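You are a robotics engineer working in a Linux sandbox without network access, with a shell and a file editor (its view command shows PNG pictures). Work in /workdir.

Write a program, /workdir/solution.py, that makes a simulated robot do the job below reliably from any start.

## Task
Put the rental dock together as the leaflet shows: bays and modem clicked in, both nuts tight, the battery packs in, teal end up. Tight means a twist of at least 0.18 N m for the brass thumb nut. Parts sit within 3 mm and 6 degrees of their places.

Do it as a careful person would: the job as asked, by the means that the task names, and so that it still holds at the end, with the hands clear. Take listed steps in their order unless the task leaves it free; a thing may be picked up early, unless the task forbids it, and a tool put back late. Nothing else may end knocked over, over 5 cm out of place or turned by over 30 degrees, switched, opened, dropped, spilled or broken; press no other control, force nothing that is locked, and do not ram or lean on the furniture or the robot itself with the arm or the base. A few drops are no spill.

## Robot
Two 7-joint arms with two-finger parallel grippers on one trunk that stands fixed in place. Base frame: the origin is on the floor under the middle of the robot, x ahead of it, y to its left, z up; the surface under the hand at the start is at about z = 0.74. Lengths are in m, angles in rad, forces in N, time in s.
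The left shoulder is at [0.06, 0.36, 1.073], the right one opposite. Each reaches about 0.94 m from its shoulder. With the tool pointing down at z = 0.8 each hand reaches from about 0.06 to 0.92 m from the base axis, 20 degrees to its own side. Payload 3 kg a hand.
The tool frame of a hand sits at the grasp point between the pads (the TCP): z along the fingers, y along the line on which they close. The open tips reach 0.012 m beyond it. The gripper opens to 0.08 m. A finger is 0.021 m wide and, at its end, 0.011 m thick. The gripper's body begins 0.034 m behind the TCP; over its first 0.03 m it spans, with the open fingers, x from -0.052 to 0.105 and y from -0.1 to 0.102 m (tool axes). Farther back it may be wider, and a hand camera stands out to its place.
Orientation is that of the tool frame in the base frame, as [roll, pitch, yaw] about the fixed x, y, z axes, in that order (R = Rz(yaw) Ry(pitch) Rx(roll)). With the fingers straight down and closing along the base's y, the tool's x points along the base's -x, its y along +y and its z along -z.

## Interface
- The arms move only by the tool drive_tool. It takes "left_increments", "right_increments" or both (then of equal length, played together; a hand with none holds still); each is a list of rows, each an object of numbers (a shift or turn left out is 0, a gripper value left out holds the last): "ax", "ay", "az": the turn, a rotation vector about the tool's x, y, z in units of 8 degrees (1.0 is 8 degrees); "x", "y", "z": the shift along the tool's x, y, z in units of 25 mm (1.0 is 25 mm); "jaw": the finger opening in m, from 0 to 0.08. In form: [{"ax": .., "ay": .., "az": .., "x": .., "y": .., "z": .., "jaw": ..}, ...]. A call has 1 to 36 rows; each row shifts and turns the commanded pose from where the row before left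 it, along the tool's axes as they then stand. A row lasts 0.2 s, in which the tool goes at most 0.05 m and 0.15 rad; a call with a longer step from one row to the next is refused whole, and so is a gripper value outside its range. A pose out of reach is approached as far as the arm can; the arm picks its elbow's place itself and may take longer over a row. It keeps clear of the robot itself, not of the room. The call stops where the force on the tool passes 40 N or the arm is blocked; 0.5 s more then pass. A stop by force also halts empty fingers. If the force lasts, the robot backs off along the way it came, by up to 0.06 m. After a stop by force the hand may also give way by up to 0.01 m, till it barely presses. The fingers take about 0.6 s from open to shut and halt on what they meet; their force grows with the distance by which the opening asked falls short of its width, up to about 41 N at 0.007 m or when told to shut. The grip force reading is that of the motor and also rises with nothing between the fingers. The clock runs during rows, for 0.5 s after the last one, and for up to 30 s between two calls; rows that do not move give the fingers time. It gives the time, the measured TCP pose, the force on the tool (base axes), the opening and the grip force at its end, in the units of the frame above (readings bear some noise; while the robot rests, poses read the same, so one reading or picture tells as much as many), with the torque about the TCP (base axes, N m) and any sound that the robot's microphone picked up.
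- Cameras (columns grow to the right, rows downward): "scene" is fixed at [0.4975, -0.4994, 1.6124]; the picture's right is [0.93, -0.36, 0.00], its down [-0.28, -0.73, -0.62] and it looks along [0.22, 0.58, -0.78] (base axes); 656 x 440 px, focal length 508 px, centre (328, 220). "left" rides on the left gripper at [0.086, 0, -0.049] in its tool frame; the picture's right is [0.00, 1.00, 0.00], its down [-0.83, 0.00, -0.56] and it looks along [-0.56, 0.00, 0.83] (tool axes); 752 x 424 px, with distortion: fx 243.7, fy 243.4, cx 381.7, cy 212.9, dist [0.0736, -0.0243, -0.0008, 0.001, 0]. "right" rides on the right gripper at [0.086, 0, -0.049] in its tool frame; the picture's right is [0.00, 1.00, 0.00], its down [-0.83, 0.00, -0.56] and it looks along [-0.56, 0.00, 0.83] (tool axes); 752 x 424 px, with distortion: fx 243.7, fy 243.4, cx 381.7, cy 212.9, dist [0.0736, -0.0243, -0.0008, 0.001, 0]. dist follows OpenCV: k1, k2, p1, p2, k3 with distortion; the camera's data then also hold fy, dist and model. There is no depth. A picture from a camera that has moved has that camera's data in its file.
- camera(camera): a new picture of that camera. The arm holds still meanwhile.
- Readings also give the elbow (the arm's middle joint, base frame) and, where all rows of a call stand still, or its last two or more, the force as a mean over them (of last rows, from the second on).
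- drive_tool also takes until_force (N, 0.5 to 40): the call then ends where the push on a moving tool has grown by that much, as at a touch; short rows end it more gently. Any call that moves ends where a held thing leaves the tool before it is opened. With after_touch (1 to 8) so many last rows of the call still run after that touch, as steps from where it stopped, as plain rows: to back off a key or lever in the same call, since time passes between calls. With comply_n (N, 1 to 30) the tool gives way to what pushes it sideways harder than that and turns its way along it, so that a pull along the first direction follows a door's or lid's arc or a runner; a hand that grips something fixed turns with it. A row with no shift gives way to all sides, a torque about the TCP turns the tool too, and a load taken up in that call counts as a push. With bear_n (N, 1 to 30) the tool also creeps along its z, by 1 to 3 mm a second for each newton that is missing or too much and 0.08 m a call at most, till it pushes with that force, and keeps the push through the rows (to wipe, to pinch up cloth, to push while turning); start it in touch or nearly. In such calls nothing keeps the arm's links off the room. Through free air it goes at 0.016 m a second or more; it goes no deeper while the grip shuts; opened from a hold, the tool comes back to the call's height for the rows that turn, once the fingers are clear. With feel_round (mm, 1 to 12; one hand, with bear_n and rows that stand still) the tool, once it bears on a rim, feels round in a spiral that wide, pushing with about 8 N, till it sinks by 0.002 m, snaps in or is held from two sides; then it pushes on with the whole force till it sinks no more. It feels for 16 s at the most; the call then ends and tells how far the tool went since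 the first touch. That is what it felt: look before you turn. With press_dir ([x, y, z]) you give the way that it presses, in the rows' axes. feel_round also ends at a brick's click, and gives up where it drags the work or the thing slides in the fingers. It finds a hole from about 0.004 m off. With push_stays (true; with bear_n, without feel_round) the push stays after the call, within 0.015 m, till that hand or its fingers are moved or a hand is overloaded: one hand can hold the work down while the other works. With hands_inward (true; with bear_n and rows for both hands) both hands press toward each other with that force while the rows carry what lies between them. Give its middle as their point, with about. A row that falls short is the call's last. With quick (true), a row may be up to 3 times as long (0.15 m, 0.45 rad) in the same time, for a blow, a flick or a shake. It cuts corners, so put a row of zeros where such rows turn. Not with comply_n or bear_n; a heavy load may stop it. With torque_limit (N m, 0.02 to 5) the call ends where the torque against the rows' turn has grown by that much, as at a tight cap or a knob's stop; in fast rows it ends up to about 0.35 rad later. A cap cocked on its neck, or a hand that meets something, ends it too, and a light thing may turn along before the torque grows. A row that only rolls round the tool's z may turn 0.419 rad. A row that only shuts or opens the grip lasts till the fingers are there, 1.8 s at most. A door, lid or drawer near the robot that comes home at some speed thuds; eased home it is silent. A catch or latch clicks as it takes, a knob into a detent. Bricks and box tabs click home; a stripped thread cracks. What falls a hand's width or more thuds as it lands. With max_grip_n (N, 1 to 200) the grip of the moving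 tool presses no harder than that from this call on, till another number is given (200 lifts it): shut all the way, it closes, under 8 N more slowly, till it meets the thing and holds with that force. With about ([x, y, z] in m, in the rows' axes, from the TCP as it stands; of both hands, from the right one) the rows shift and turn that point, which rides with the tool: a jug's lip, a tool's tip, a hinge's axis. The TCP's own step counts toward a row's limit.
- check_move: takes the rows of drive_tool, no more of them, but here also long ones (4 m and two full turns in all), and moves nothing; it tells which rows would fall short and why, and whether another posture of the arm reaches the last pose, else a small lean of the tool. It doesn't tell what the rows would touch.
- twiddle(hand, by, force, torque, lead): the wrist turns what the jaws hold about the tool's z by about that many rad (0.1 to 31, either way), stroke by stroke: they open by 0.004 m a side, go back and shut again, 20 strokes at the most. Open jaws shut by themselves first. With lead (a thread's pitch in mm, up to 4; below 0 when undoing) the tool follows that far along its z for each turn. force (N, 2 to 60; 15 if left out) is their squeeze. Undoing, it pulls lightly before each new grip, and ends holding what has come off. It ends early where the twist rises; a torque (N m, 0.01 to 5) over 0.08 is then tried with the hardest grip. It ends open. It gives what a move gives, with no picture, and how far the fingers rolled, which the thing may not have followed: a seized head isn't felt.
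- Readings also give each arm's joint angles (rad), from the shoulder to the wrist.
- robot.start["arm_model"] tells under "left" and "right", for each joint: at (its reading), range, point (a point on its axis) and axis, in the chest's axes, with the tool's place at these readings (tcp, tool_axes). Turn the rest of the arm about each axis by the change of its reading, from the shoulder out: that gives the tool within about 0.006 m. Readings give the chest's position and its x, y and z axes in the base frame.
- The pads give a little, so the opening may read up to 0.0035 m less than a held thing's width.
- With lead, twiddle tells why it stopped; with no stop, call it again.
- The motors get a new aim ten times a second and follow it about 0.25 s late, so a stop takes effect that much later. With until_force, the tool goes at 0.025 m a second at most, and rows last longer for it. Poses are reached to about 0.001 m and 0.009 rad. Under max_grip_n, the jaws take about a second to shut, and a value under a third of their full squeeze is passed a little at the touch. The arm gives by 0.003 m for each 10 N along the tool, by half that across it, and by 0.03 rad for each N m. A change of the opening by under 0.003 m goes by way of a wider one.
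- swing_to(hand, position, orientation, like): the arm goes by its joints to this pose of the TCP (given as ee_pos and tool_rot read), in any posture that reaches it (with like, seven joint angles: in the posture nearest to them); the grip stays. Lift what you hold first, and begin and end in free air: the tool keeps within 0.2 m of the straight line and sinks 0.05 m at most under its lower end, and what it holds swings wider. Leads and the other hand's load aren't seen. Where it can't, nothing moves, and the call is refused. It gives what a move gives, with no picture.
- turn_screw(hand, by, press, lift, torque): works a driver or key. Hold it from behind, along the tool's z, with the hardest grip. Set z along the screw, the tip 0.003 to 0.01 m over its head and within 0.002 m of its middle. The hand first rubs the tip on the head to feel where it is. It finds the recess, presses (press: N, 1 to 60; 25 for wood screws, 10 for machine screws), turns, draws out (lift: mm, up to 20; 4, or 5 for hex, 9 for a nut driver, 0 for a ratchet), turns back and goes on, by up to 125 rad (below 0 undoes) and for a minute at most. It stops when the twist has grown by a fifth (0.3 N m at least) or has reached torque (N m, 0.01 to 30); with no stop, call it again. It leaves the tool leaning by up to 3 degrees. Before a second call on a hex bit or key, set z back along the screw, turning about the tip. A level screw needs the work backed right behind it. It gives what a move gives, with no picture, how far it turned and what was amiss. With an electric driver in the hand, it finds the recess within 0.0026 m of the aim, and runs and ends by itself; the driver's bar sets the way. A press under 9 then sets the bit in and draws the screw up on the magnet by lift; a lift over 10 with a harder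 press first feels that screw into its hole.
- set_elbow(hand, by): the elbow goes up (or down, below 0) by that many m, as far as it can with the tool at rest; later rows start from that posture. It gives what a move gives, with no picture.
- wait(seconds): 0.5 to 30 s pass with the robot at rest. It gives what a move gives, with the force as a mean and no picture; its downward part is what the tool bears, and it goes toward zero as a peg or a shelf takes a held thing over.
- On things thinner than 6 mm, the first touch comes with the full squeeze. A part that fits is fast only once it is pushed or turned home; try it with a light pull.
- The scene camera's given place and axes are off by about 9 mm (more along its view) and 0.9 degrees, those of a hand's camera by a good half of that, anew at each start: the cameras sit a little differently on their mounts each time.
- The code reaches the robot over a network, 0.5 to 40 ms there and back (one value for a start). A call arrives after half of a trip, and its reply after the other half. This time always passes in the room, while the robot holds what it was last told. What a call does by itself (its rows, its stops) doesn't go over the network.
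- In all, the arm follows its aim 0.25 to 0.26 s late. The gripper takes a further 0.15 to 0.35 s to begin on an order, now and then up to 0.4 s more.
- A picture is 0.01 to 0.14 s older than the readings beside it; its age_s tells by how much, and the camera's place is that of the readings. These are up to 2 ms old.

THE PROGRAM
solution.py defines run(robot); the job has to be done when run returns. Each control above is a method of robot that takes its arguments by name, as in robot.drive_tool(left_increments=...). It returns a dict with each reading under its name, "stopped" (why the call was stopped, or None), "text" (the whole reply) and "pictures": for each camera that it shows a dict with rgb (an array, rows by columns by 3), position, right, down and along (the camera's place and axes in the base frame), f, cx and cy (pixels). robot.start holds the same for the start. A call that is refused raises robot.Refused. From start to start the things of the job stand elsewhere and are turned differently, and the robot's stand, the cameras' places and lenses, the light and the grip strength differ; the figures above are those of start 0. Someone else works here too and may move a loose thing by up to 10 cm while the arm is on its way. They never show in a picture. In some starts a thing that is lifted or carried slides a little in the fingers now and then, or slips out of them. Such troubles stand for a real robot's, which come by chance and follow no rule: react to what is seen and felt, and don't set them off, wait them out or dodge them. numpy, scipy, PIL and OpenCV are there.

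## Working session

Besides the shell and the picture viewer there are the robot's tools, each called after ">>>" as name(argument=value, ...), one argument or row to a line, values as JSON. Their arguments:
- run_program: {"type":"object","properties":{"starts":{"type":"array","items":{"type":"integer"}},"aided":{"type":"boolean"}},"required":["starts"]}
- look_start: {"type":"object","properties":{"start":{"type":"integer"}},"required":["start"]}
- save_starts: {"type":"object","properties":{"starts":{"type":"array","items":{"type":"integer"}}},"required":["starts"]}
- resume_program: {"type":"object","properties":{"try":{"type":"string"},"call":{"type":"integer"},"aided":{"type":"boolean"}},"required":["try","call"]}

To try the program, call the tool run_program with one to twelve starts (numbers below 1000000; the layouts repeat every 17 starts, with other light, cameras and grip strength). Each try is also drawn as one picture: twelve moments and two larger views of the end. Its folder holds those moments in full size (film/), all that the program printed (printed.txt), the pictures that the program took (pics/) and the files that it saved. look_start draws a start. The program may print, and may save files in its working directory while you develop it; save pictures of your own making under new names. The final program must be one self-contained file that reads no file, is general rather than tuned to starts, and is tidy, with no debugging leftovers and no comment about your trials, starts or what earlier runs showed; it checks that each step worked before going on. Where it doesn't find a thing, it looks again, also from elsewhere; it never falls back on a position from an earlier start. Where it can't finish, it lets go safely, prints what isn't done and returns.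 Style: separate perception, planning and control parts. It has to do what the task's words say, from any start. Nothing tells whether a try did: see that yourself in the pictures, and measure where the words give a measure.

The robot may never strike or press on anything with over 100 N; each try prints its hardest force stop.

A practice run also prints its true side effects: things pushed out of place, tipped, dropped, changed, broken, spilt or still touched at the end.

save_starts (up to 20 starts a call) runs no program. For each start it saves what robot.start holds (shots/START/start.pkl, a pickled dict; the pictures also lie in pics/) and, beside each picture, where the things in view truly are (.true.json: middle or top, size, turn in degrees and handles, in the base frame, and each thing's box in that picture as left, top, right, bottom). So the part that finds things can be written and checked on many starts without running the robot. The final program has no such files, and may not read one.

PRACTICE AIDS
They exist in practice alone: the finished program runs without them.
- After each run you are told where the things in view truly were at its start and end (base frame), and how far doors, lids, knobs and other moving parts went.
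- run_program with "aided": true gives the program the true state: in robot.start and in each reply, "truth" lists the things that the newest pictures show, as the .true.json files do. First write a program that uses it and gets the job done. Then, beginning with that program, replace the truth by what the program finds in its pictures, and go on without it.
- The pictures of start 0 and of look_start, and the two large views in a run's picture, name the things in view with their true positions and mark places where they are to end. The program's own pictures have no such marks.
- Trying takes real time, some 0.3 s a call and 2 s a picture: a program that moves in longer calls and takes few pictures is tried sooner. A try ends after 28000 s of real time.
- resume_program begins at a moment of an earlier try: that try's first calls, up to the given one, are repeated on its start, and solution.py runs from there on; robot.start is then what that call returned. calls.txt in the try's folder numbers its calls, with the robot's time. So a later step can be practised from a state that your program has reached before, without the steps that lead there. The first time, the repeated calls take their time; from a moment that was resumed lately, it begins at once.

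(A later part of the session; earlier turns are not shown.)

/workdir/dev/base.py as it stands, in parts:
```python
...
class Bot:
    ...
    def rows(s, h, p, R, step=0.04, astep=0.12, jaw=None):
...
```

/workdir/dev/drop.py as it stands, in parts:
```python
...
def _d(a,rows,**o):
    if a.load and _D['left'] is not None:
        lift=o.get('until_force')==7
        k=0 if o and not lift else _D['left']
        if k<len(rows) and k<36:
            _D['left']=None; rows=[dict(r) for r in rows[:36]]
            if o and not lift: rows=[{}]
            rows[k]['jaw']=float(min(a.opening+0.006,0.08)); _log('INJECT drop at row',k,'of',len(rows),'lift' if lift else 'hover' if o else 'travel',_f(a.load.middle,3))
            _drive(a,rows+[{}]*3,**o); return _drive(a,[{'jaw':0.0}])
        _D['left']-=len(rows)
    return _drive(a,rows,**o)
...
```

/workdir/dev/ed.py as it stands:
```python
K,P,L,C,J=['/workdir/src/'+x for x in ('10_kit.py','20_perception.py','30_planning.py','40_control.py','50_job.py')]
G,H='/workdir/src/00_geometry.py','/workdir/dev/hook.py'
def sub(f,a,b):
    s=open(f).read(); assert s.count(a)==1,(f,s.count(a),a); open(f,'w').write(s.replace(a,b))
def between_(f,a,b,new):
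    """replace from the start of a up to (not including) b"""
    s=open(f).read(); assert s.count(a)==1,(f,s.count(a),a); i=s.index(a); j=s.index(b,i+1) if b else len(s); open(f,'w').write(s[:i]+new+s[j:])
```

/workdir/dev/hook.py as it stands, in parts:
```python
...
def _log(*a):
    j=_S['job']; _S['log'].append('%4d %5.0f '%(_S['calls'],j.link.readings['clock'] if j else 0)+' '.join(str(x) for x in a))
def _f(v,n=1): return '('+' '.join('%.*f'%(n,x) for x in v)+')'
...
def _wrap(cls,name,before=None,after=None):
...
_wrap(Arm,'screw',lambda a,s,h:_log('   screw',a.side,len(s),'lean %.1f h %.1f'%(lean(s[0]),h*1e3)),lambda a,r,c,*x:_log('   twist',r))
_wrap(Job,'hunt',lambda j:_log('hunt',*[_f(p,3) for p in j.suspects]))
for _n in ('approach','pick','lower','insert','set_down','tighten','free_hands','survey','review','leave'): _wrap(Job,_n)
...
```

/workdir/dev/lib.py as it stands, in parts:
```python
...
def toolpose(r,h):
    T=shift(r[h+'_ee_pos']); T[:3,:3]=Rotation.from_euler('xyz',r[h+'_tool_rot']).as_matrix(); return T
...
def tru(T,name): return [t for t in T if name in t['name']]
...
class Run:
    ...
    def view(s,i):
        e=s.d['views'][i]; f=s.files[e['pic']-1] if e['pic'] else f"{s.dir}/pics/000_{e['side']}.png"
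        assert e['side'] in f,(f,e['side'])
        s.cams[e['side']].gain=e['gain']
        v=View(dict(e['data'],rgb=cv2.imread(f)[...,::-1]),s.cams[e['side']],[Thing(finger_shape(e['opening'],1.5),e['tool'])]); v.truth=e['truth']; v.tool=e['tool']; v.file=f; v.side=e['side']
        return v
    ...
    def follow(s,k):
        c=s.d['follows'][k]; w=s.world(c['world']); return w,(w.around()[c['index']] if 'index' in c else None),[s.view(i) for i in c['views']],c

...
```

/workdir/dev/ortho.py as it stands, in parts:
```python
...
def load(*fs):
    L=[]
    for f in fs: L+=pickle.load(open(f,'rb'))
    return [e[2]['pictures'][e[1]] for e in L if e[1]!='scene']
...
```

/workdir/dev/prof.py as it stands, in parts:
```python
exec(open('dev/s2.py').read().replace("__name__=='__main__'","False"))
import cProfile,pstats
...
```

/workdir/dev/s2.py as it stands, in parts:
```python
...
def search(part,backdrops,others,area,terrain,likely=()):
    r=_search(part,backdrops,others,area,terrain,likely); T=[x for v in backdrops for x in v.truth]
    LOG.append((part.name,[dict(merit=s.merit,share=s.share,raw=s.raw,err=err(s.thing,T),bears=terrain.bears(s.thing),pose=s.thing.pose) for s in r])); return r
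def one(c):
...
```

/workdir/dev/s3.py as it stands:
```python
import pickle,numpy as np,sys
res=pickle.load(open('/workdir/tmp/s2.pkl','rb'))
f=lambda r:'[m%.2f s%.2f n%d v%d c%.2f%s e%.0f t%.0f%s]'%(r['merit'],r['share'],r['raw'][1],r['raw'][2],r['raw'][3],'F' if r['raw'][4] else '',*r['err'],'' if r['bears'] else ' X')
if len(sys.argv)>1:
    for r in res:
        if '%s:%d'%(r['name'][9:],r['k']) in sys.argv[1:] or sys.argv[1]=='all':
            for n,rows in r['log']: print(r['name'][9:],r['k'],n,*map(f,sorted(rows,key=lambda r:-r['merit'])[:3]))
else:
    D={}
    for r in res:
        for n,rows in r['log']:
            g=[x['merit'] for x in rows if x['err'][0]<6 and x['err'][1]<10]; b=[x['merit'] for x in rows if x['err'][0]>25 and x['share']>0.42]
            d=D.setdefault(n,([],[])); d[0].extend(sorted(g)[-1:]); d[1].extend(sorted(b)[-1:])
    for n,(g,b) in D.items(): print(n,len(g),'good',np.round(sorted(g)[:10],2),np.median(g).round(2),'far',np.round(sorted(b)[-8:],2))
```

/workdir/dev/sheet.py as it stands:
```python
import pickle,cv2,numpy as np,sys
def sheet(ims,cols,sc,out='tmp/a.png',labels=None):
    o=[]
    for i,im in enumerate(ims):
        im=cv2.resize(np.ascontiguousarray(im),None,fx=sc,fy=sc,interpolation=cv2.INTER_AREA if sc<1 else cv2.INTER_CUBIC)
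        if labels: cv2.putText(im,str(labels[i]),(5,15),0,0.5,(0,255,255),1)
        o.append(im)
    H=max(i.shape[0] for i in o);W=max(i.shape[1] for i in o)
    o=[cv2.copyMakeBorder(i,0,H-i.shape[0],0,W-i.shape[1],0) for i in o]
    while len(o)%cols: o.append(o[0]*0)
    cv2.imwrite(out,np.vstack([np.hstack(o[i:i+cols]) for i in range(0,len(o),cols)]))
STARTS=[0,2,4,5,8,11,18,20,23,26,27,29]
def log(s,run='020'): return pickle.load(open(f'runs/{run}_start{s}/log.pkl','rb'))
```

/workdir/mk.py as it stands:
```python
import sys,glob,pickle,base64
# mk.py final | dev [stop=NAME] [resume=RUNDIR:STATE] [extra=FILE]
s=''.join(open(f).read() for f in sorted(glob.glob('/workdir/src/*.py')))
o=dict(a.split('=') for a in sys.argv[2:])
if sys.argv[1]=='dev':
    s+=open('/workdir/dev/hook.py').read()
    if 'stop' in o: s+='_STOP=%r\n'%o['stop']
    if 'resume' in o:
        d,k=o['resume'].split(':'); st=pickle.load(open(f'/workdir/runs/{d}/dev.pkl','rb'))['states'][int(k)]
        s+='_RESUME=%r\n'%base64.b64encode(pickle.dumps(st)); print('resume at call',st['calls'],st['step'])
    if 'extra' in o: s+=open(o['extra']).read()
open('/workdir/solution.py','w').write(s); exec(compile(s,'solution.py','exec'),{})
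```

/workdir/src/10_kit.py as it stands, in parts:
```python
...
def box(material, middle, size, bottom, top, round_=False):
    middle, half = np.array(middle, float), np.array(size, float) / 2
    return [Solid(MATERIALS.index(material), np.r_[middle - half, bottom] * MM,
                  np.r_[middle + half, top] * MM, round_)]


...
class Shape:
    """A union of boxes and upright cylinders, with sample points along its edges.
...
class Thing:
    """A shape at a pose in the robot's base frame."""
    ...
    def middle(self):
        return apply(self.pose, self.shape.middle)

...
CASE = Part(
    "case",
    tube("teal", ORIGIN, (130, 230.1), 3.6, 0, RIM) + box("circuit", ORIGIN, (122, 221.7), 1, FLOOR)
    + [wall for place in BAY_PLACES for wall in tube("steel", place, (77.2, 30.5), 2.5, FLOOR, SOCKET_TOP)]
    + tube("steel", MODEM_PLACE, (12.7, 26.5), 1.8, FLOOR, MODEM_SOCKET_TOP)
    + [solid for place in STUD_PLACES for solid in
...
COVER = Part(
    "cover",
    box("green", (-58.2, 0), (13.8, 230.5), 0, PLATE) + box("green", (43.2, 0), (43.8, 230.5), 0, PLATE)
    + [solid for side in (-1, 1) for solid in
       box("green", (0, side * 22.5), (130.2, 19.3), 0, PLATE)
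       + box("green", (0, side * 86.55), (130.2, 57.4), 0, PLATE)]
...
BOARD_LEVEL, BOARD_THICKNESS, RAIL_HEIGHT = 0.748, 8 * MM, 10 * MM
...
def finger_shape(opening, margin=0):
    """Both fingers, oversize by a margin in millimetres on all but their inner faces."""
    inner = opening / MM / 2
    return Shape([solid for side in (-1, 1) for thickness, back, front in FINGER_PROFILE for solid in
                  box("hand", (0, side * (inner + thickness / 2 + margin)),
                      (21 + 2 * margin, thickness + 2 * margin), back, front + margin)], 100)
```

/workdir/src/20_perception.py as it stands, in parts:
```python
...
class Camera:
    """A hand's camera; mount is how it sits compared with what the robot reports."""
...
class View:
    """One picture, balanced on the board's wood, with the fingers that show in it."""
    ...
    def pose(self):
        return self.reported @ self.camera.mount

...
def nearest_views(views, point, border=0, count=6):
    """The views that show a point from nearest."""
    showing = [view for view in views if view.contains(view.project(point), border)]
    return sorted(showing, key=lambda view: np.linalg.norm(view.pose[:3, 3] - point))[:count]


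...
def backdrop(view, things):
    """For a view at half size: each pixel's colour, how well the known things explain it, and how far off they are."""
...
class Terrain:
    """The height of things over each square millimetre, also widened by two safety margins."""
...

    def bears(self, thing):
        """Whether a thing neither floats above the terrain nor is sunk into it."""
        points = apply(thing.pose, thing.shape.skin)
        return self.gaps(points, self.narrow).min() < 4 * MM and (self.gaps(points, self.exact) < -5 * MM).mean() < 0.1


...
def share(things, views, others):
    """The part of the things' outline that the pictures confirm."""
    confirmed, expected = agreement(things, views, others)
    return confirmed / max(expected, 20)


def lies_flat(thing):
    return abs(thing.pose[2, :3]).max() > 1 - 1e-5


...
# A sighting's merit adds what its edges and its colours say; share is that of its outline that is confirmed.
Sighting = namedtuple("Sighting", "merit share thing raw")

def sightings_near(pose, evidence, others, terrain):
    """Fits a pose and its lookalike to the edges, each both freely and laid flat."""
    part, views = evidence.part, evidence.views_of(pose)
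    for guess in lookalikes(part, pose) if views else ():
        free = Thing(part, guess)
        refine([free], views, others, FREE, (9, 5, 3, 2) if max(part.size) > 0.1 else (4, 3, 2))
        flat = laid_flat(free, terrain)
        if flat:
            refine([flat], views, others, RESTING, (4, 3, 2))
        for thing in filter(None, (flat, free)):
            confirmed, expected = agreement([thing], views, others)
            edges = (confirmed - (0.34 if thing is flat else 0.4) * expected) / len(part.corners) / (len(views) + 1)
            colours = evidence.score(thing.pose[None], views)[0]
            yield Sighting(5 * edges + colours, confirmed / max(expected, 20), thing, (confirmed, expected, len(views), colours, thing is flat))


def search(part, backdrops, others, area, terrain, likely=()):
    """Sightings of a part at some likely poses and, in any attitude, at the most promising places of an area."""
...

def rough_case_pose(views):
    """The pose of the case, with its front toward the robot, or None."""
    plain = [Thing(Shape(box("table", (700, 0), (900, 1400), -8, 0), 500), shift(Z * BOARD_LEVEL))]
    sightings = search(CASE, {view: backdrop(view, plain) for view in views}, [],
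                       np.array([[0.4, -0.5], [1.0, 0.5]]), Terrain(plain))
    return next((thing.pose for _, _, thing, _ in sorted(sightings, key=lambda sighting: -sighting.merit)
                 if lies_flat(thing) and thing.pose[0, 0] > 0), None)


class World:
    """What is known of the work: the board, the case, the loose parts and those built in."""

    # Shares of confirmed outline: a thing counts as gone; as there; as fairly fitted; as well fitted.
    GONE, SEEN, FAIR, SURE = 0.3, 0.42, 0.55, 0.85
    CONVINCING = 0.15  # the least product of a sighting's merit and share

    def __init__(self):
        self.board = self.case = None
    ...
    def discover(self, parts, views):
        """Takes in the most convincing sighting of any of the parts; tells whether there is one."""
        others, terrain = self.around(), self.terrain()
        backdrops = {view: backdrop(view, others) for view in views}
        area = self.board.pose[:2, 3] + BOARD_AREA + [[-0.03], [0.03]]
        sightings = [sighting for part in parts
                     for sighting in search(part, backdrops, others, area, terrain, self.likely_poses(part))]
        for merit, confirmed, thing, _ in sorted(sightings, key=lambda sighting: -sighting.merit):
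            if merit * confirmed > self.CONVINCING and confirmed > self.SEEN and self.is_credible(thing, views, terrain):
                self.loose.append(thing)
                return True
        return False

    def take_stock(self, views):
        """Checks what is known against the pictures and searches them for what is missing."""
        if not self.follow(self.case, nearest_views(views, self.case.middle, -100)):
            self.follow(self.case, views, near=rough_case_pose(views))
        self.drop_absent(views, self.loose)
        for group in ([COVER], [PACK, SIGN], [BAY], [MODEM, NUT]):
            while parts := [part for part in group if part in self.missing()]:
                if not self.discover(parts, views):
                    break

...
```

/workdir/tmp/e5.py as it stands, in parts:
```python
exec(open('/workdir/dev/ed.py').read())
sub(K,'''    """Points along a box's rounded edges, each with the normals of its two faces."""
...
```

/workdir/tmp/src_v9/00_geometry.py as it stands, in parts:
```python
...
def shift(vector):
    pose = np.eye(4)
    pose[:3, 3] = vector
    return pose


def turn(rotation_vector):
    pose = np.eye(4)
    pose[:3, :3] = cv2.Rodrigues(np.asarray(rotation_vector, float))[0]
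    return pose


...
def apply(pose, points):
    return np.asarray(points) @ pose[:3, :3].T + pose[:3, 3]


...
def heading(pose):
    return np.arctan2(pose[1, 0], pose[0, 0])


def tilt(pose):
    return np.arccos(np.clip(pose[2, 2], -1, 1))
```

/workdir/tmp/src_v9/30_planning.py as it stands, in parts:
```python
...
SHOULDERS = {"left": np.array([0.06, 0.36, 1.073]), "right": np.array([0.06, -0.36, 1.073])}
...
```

View /workdir/tmp/a.png

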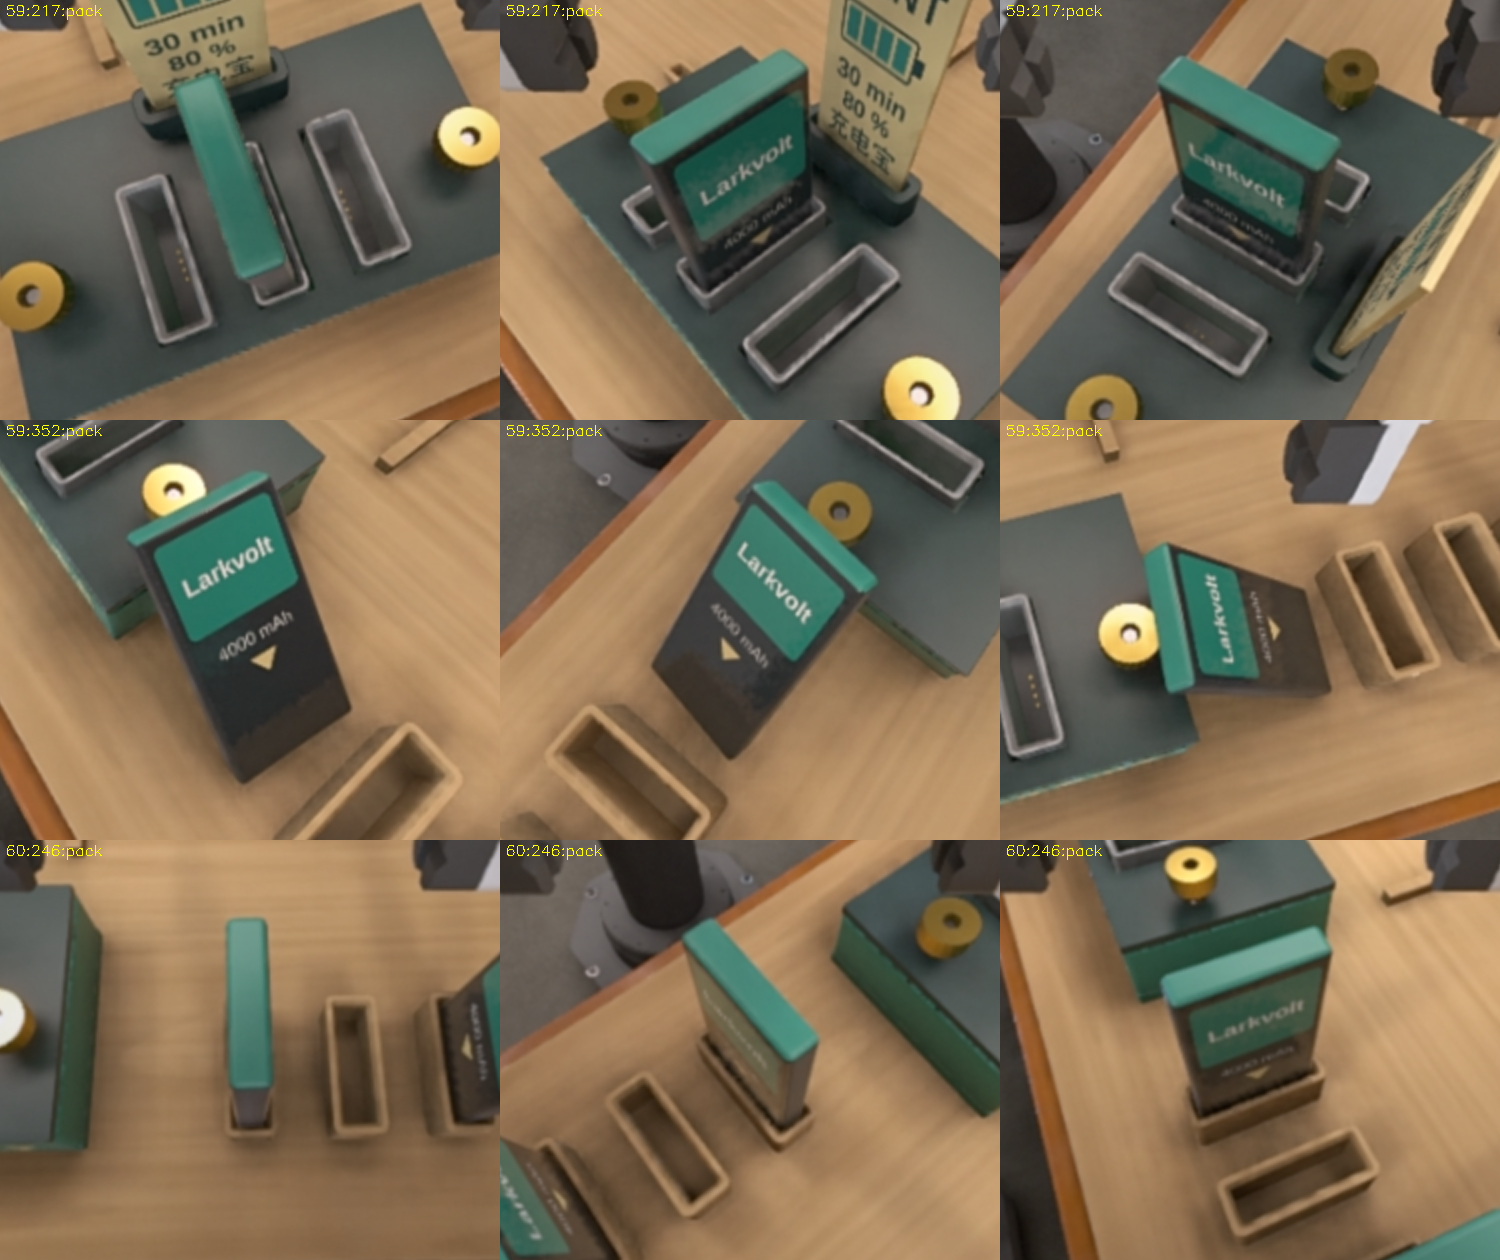

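```bash
cd /workdir && export OMP_NUM_THREADS=1 OPENBLAS_NUM_THREADS=1 && cat > tmp/t.py <<'E'
exec(open('dev/lib.py').read())
for a in '59:206 59:208 59:217 59:250 59:352 60:246 57:295'.split():
    n,k=a.split(':'); R=Run('029_start'+n); w,_,V,c=R.follow(int(k)); T=[x for v in V for x in v.truth]; tc=tru(T,'case')[0]
    e=lambda p:((apply(p,CASE.middle)-tc['centre'])*1e3).round(1)
    print(a,len(V),'before',e(w.case.pose),'yaw',tc['yaw'],end=' ')
    t0=time.time(); ok=w.follow(w.case,nearest_views(V,w.case.middle,-100)); print('follow',ok,e(w.case.pose),'%.2f'%share([w.case,*w.built.values()],V,[w.board]),'%.0fs'%(time.time()-t0))
    plain = [Thing(Shape(box("table", (700, 0), (900, 1400), -8, 0), 500), shift(Z * BOARD_LEVEL))]
    t0=time.time(); S=search(CASE, {view: backdrop(view, plain) for view in V}, [], np.array([[0.4, -0.5], [1.0, 0.5]]), Terrain(plain))
    print('    ',*['[m%.2f s%.2f %s y%.0f %s]'%(s.merit,s.share,e(s.thing.pose),np.degrees(heading(s.thing.pose)),'F'*int(lies_flat(s.thing))) for s in sorted(S,key=lambda s:-s.merit)[:4]],'%.0fs'%(time.time()-t0))
E
python tmp/t.py
```

```text
59:206 10 before [ -2.5 -11.9   0.2] yaw -92.0 follow False [ -2.5 -11.9   0.2] 0.15 6s
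     [m-0.03 s0.18 [ -94.1 -385.    30.2] y138 ] [m-0.03 s0.15 [ -99.  -385.5   31.1] y-46 ] [m-0.04 s0.04 [-201.1 -406.4  -40.4] y110 ] [m-0.05 s0.06 [-201.9 -408.5  -33.8] y-75 ] 3s
59:208 16 before [ -2.5 -11.9   0.2] yaw -92.0 follow False [ -2.5 -11.9   0.2] 0.15 6s
     [m-0.02 s0.06 [304.9 634.7 -60.7] y-113 ] [m-0.03 s0.07 [309.  631.9 -60.1] y67 ] [m-0.03 s0.07 [311.3 602.8 -74.4] y-88 ] [m-0.04 s0.04 [311.7 602.5 -74.1] y91 ] 2s
59:217 3 before [ -2.5 -11.9   0.2] yaw -92.0 follow False [ -2.5 -11.9   0.2] 0.17 2s
     [m-0.01 s0.00 [ 99.6 470.3 -61.8] y-105 ] [m-0.01 s0.00 [ 99.6 470.3 -61.8] y75 ] [m-0.02 s0.16 [   9.8 -388.9  -24.6] y100 ] [m-0.02 s0.01 [161.2 477.6 -48.6] y-25 ] 1s
59:250 3 before [ -3.5 -24.9   0.2] yaw -92.0 follow False [ -3.5 -24.9   0.2] 0.12 2s
     [m0.03 s0.28 [ -34.4 -402.7   12.5] y26 ] [m0.02 s0.22 [ -34.5 -402.9   12.6] y-153 ] [m0.01 s0.00 [337.7 320.4 -10.5] y-31 ] [m0.01 s0.00 [336.3 357.6 -24.5] y162 ] 1s
59:352 3 before [ -3.5 -36.9   0.2] yaw -91.0 follow False [ -3.5 -36.9   0.2] 0.17 3s
     [m0.01 s0.00 [355.6  70.7  49.1] y-143 ] [m0.01 s0.00 [354.7 104.6  61.4] y-95 ] [m0.00 s0.00 [354.7 104.6  61.4] y85 ] [m0.00 s0.00 [313.6 110.8  60.7] y29 ] 1s
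60:246 3 before [  0.2 -21.8   0.1] yaw -91.0 follow False [  0.2 -21.8   0.1] 0.24 2s
     [m0.01 s0.00 [ 74.4 481.5 -15.8] y-11 ] [m0.01 s0.00 [ 65.2 495.1 -11. ] y-153 ] [m0.01 s0.00 [ 69.  486.3  -4.8] y37 ] [m0.01 s0.00 [ 76.8 466.3 -29.6] y-18 ] 1s
57:295 3 before [-0.7 -0.5 -0. ] yaw -92.0 follow True [-0.6 -0.5 -0. ] 0.57 3s
     1s
```

```bash
cd /workdir && export OMP_NUM_THREADS=1 OPENBLAS_NUM_THREADS=1 && python - <<'E'
exec(open('dev/ed.py').read())
between_(P,'def rough_case_pose(views):','class World:','''def rough_case_pose(views, top=CASE):
    """The pose of the case, with its front toward the robot, from a sighting of it or its cover; or None."""
    plain = [Thing(Shape(box("wood", (700, 0), (900, 1400), -8, 0), 500), shift(Z * BOARD_LEVEL))]
    sightings = search(top, {view: backdrop(view, plain) for view in views}, [],
                       np.array([[0.4, -0.5], [1.0, 0.5]]), Terrain(plain))
    for merit, _, thing, _ in sorted(sightings, key=lambda sighting: -sighting.merit):
        if merit > 0 and tilt(thing.pose) < 0.2 and thing.pose[0, 0] > 0:
            return shift(np.r_[thing.middle[:2], BOARD_LEVEL]) @ turn(Z * heading(thing.pose))
    return None


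''')
sub(P,'near=rough_case_pose(views))','near=rough_case_pose(views, COVER if "cover" in self.built else CASE))')
E
cat > dev/c1.py <<'E'
exec(open('dev/lib.py').read())
from multiprocessing import Pool
_search=search; LOG=[]
def search(*a):
    LOG[:]=_search(*a); return LOG
def one(a):
    n,k=a.split(':'); R=Run('029_start'+n)
    if k[0]=='v':
        for c in R.cams.values(): c.mount=np.eye(4)
        V=[R.view(int(i)) for i in k[1:]]; top=CASE; T=R.view(2).truth+R.view(3).truth
    else: w,_,V,c=R.follow(int(k)); top=COVER if 'cover' in w.built else CASE; T=[x for v in V for x in v.truth]
    tc=tru(T,'case')[0]; e=lambda p:((apply(p,CASE.middle)-tc['centre'])*1e3).round(0)
    t0=time.time(); p=rough_case_pose(V,top); dt=time.time()-t0
    s=' '.join(map(str,[a,len(V),top.name,None if p is None else (e(p),round(np.degrees(heading(p))-tc['yaw']-90)),'%.0fs'%dt,*['[m%.2f s%.2f %s y%.0f t%.0f]'%(s.merit,s.share,e(s.thing.pose),np.degrees(heading(s.thing.pose)),np.degrees(tilt(s.thing.pose))) for s in sorted(LOG,key=lambda s:-s.merit)[:3]]]))
    if k[0]!='v': s+=' -> %s %s'%(w.follow(w.case,V,near=p),e(w.case.pose))
    return s
with Pool(2) as p:
    for s in p.imap(one,sys.argv[1:]): print(s,flush=True)
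E
python dev/c1.py 59:206 59:217 59:250 59:352 60:246 57:295 54:20 58:27 58:75 $(for s in 54 55 56 57 58 59 60 61; do echo $s:v012 $s:v01; done)
```

```text
59:206 10 cover (array([-1.,  5., -0.]), 0) 8s [m0.77 s0.33 [-1.  5. 26.] y-2 t2] [m0.77 s0.34 [-1.  2. 35.] y-2 t4] [m0.74 s0.33 [-1. -0. 29.] y-3 t7] -> True [-0.  1. -0.]
59:217 3 cover (array([-1.,  2., -0.]), 0) 4s [m0.89 s0.43 [-1.  4. 37.] y-2 t5] [m0.78 s0.33 [-1.  9. 25.] y-2 t4] [m0.75 s0.34 [-4.  4. 31.] y-3 t7] -> True [-0.  1. -0.]
59:250 3 cover (array([ 0.,  1., -0.]), 0) 5s [m0.91 s0.44 [ 2.  1. 42.] y-2 t4] [m0.90 s0.44 [ 2.  1. 41.] y-2 t4] [m0.88 s0.40 [ 3.  3. 37.] y-2 t8] -> True [-1.  1. -0.]
59:352 3 cover (array([-1.,  3., -0.]), -1) 4s [m0.62 s0.38 [-0.  4. 39.] y-2 t5] [m0.62 s0.33 [-2.  6. 17.] y-1 t3] [m0.61 s0.30 [ 0. 10. -0.] y179 t0] -> True [-0.  1. -0.]
60:246 3 cover (array([ 1.,  2., -0.]), 0) 4s [m0.65 s0.55 [ 1.  2. 45.] y-1 t0] [m0.45 s0.35 [ 1. 23. 17.] y-1 t5] [m0.44 s0.33 [-1. 14. 28.] y-1 t7] -> True [ 1.  1. -0.]
57:295 3 cover (array([-7.,  1., -0.]), 0) 5s [m0.22 s0.24 [-5.  2.  9.] y178 t5] [m0.19 s0.24 [-4.  2.  6.] y-2 t7] [m0.17 s0.24 [ 4. 11. 25.] y178 t20] -> True [-1. -1. -0.]
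54:20 3 case (array([ 1.,  1., -0.]), 0) 8s [m1.56 s0.74 [ 1.  1. -0.] y0 t0] [m1.56 s0.74 [ 1.  1. -0.] y0 t0] [m1.56 s0.74 [ 1.  1. -0.] y0 t0] -> True [ 1.  1. -0.]
58:27 3 case (array([ 1., -1., -0.]), 0) 9s [m1.35 s0.65 [ 1. -1. -0.] y0 t0] [m1.35 s0.65 [ 1. -1. -0.] y0 t0] [m1.35 s0.65 [ 1. -1. -0.] y0 t0] -> True [ 1. -1. -0.]
58:75 3 cover (array([ 2., -1., -0.]), 0) 5s [m1.32 s0.67 [ 2. -1. 46.] y-0 t0] [m0.89 s0.36 [-6.  1. 40.] y-0 t13] [m0.87 s0.30 [-5. -3. 28.] y0 t17] -> True [ 1. -1. -0.]
54:v012 3 case (array([-4.,  3., -0.]), 0) 6s [m1.12 s0.58 [-4.  3. -0.] y0 t0] [m1.07 s0.59 [-4.  2. -1.] y0 t1] [m0.69 s0.36 [-2.  3. -0.] y-179 t0]
54:v01 2 case (array([ 1.,  2., -0.]), 0) 4s [m0.84 s0.56 [ 1.  2. -2.] y0 t1] [m0.81 s0.55 [ 0.  2. -2.] y0 t1] [m0.78 s0.49 [-4.  3. -0.] y0 t0]
55:v012 3 case (array([11.,  7., -0.]), 0) 6s [m0.82 s0.52 [11.  7.  1.] y0 t2] [m0.81 s0.52 [11.  7.  1.] y0 t2] [m0.81 s0.46 [12.  6. -0.] y-0 t0]
55:v01 2 case (array([11.,  6., -0.]), 0) 3s [m0.68 s0.52 [11.  6.  3.] y-0 t1] [m0.59 s0.40 [13.  6. -0.] y-0 t0] [m0.52 s0.40 [  4.  13. -40.] y6 t171]
56:v012 3 case (array([-0., -4., -0.]), 0) 5s [m0.70 s0.49 [-0. -4. 10.] y0 t1] [m0.70 s0.48 [-0. -4. 10.] y0 t1] [m0.55 s0.33 [  1. -10.  -0.] y0 t0]
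56:v01 2 case (array([-15.,   2.,  -0.]), -1) 4s [m0.71 s0.58 [-15.   2.  17.] y-1 t1] [m0.69 s0.58 [-15.   2.  17.] y-1 t1] [m0.54 s0.44 [-15.   0.  19.] y5 t5]
57:v012 3 case (array([ 1., -1., -0.]), 0) 6s [m1.23 s0.64 [ 1. -1. -0.] y-0 t0] [m1.10 s0.63 [ 1. -1.  0.] y-0 t0] [m0.77 s0.43 [ 1. -1. -0.] y-180 t0]
57:v01 2 case (array([ 0., -1., -0.]), 0) 4s [m0.95 s0.57 [ 0. -1. -0.] y-0 t0] [m0.95 s0.57 [ 0. -1. -0.] y-0 t0] [m0.85 s0.57 [-0. -1.  1.] y0 t1]
58:v012 3 case (array([ 5.,  1., -0.]), 0) 6s [m1.27 s0.67 [ 5.  1. -2.] y0 t1] [m1.26 s0.67 [ 5.  1. -2.] y0 t1] [m1.26 s0.66 [ 5.  1. -2.] y0 t1]
58:v01 2 case (array([ 5.,  1., -0.]), 1) 4s [m1.17 s0.73 [ 5.  1. -2.] y1 t1] [m1.17 s0.72 [ 5.  1. -2.] y1 t1] [m1.17 s0.72 [ 5.  1. -2.] y1 t1]
59:v012 3 case (array([ 4.,  1., -0.]), 1) 5s [m1.01 s0.60 [4. 1. 4.] y1 t1] [m1.01 s0.60 [4. 1. 4.] y1 t1] [m1.00 s0.59 [4. 1. 4.] y1 t1]
59:v01 2 case (array([ 4.,  2., -0.]), 1) 4s [m0.93 s0.62 [4. 2. 2.] y1 t2] [m0.92 s0.62 [4. 2. 2.] y1 t2] [m0.85 s0.52 [ 3.  2. -0.] y0 t0]
60:v012 3 case (array([10., -1., -0.]), 0) 5s [m1.04 s0.60 [10. -1.  3.] y0 t1] [m0.90 s0.47 [11. -2. -0.] y-0 t0] [m0.61 s0.40 [11. -1.  3.] y180 t1]
60:v01 2 case (array([11., -2., -0.]), 0) 3s [m0.77 s0.55 [11. -2.  3.] y-0 t2] [m0.56 s0.37 [13. -3. -0.] y-1 t0] [m0.44 s0.38 [11. -2.  3.] y179 t2]
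61:v012 3 case (array([ 4., -2., -0.]), 0) 5s [m1.19 s0.57 [ 4. -2. -0.] y-0 t0] [m1.19 s0.57 [ 4. -2. -0.] y-0 t0] [m1.18 s0.57 [ 4. -2. -0.] y-0 t0]
61:v01 2 case (array([ 7., -3., -0.]), 0) 4s [m1.04 s0.66 [ 7. -3. -0.] y0 t0] [m1.04 s0.66 [ 7. -3. -0.] y0 t0] [m1.04 s0.66 [ 7. -3. -0.] y0 t0]
```

```bash
cd /workdir && export OMP_NUM_THREADS=1 OPENBLAS_NUM_THREADS=1 && python - <<'E'
exec(open('dev/ed.py').read())
sub(P,'"merit share thing raw"','"merit share thing"')
sub(P,''', thing, (confirmed, expected, len(views), colours, thing is flat))''',', thing)')
sub(P,'for merit, _, thing, _ in','for merit, _, thing in')
sub(P,'for merit, confirmed, thing, _ in','for merit, confirmed, thing in')
sub('dev/s2.py','raw=s.raw,','')
sub('dev/s3.py',"' n%d v%d c%.2f%s e%.0f t%.0f%s]'"[1:-1],' e%.0f t%.0f%s]')
sub('dev/s3.py',"r['raw'][1],r['raw'][2],r['raw'][3],'F' if r['raw'][4] else '',","")
sub('dev/drop.py','rows=[dict(r) for r in rows[:36]]','rows=[dict(r) for r in rows[:min(k+3,36)]]')
sub('dev/drop.py','rows+[{}]*3,**o); return',"rows+[{}]*(len(rows)<2),**o); return")
sub(H,"_wrap(Job,'hunt',lambda j:_log('hunt',*[_f(p,3) for p in j.suspects]))","""_MOST=14
def _hb(j):
    _log('hunt',*[_f(p,3) for p in j.suspects])
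    if j.hunts>=_MOST: raise RuntimeError('too many hunts')
_wrap(Job,'hunt',_hb)""")
E
cat > tmp/t.py <<'E'
exec(open('dev/lib.py').read())
from multiprocessing import Pool
def one(d):
    r=pickle.load(open(d+'/start.pkl','rb')); V=[View(r['pictures'][h],Camera(),[Thing(finger_shape(0.08,1.5),toolpose(r,h))]) for h in SHOULDERS]
    T=[t for c in ('scene','left','right') for t in json.load(open(f'{d}/pics/000_{c}.true.json'))['things']]; tc=tru(T,'case')[0]
    p=rough_case_pose(V); return d,None if p is None else (((apply(p,CASE.middle)-tc['centre'])*1e3).round(0)[:2].tolist(),round(np.degrees(heading(p))-tc['yaw']-90))
with Pool(2) as p: print(*p.map(one,sorted(glob.glob('shots/*'))),sep='\n')
E
python tmp/t.py; df -h /workdir | tail -1; cat dev/brief.py
```

```text
('shots/0', ([8.0, 4.0], 0))
('shots/1', ([4.0, 4.0], 0))
('shots/10', ([8.0, 2.0], 0))
('shots/11', ([-6.0, -0.0], 0))
('shots/12', ([-1.0, 4.0], 0))
('shots/13', ([-5.0, -2.0], 0))
('shots/14', ([-2.0, 1.0], 0))
('shots/15', ([-1.0, -3.0], 0))
('shots/16', ([-5.0, -0.0], 0))
('shots/2', ([-2.0, 4.0], 0))
('shots/3', ([1.0, -2.0], 0))
('shots/4', ([-3.0, -0.0], 0))
('shots/5', ([2.0, -3.0], 0))
('shots/6', ([-5.0, -3.0], 0))
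('shots/7', ([4.0, 0.0], 0))
('shots/8', ([13.0, -0.0], 1))
('shots/9', ([-9.0, -7.0], 0))
/dev/vda        252G  3.0G   79G   4% /
# brief.py RUN [from to] : condensed log
import sys,re
L=open(f'/workdir/runs/{sys.argv[1]}/dev.txt').read().splitlines()
a,b=(int(sys.argv[2]),int(sys.argv[3])) if len(sys.argv)>2 else (0,10**9); full=len(sys.argv)>2
for l in L:
    l=re.sub(' +',' ',l).strip()
    try: n=int(l.split()[0])
    except: print(l); continue
    if not a<=n<=b: continue
    if not full:
        if 'follow#' in l:
            sh=float(re.search(r' (\d\.\d\d)/',l)[1]); e=re.search(r'err\(([^)]*)\)',l); d=re.search(r' d \(([^)]*)\)',l)
            em=max(abs(float(x)) for x in e[1].split()) if e else 0; dm=max(abs(float(x)) for x in d[1].split())
            if sh>0.52 and em<2.6 and dm<4 and 'LOST' not in l: continue
        elif re.search(r'drive . (until|bear|torq)',l) and 'heard' not in l or 'heard: snap' in l or ' took ' in l or ' screw ' in l or ' spot ' in l or ' plan ' in l and 'direct' in l or ' == ' in l: continue
        elif re.match(r'\d+ \d+ (case|cover|bay|nut|modem|pack|sign) \(',l):
            e=re.search(r'err\(([^)]*)\)',l)
            if e and max(abs(float(x)) for x in e[1].split())<2 and float(l.split(') ')[1].split()[0])>0.65 and 'tilt0.0' in l: continue
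        l=re.sub(r'FEEL .*touch: (\[[^]]*\]).*',r'FEEL \1',l)
        if re.match(r'\d+ \d+ (hunt|inspect|calib|case \(|check )',l) or 'missing []' in l: continue
    print(l[:170])
```

```bash
cd /workdir && echo '_MOST=18' >> dev/drop.py && python mk.py dev extra=dev/drop.py && rm -rf runs/029_start5[4-6]/pics
```

```text
(no output)
```

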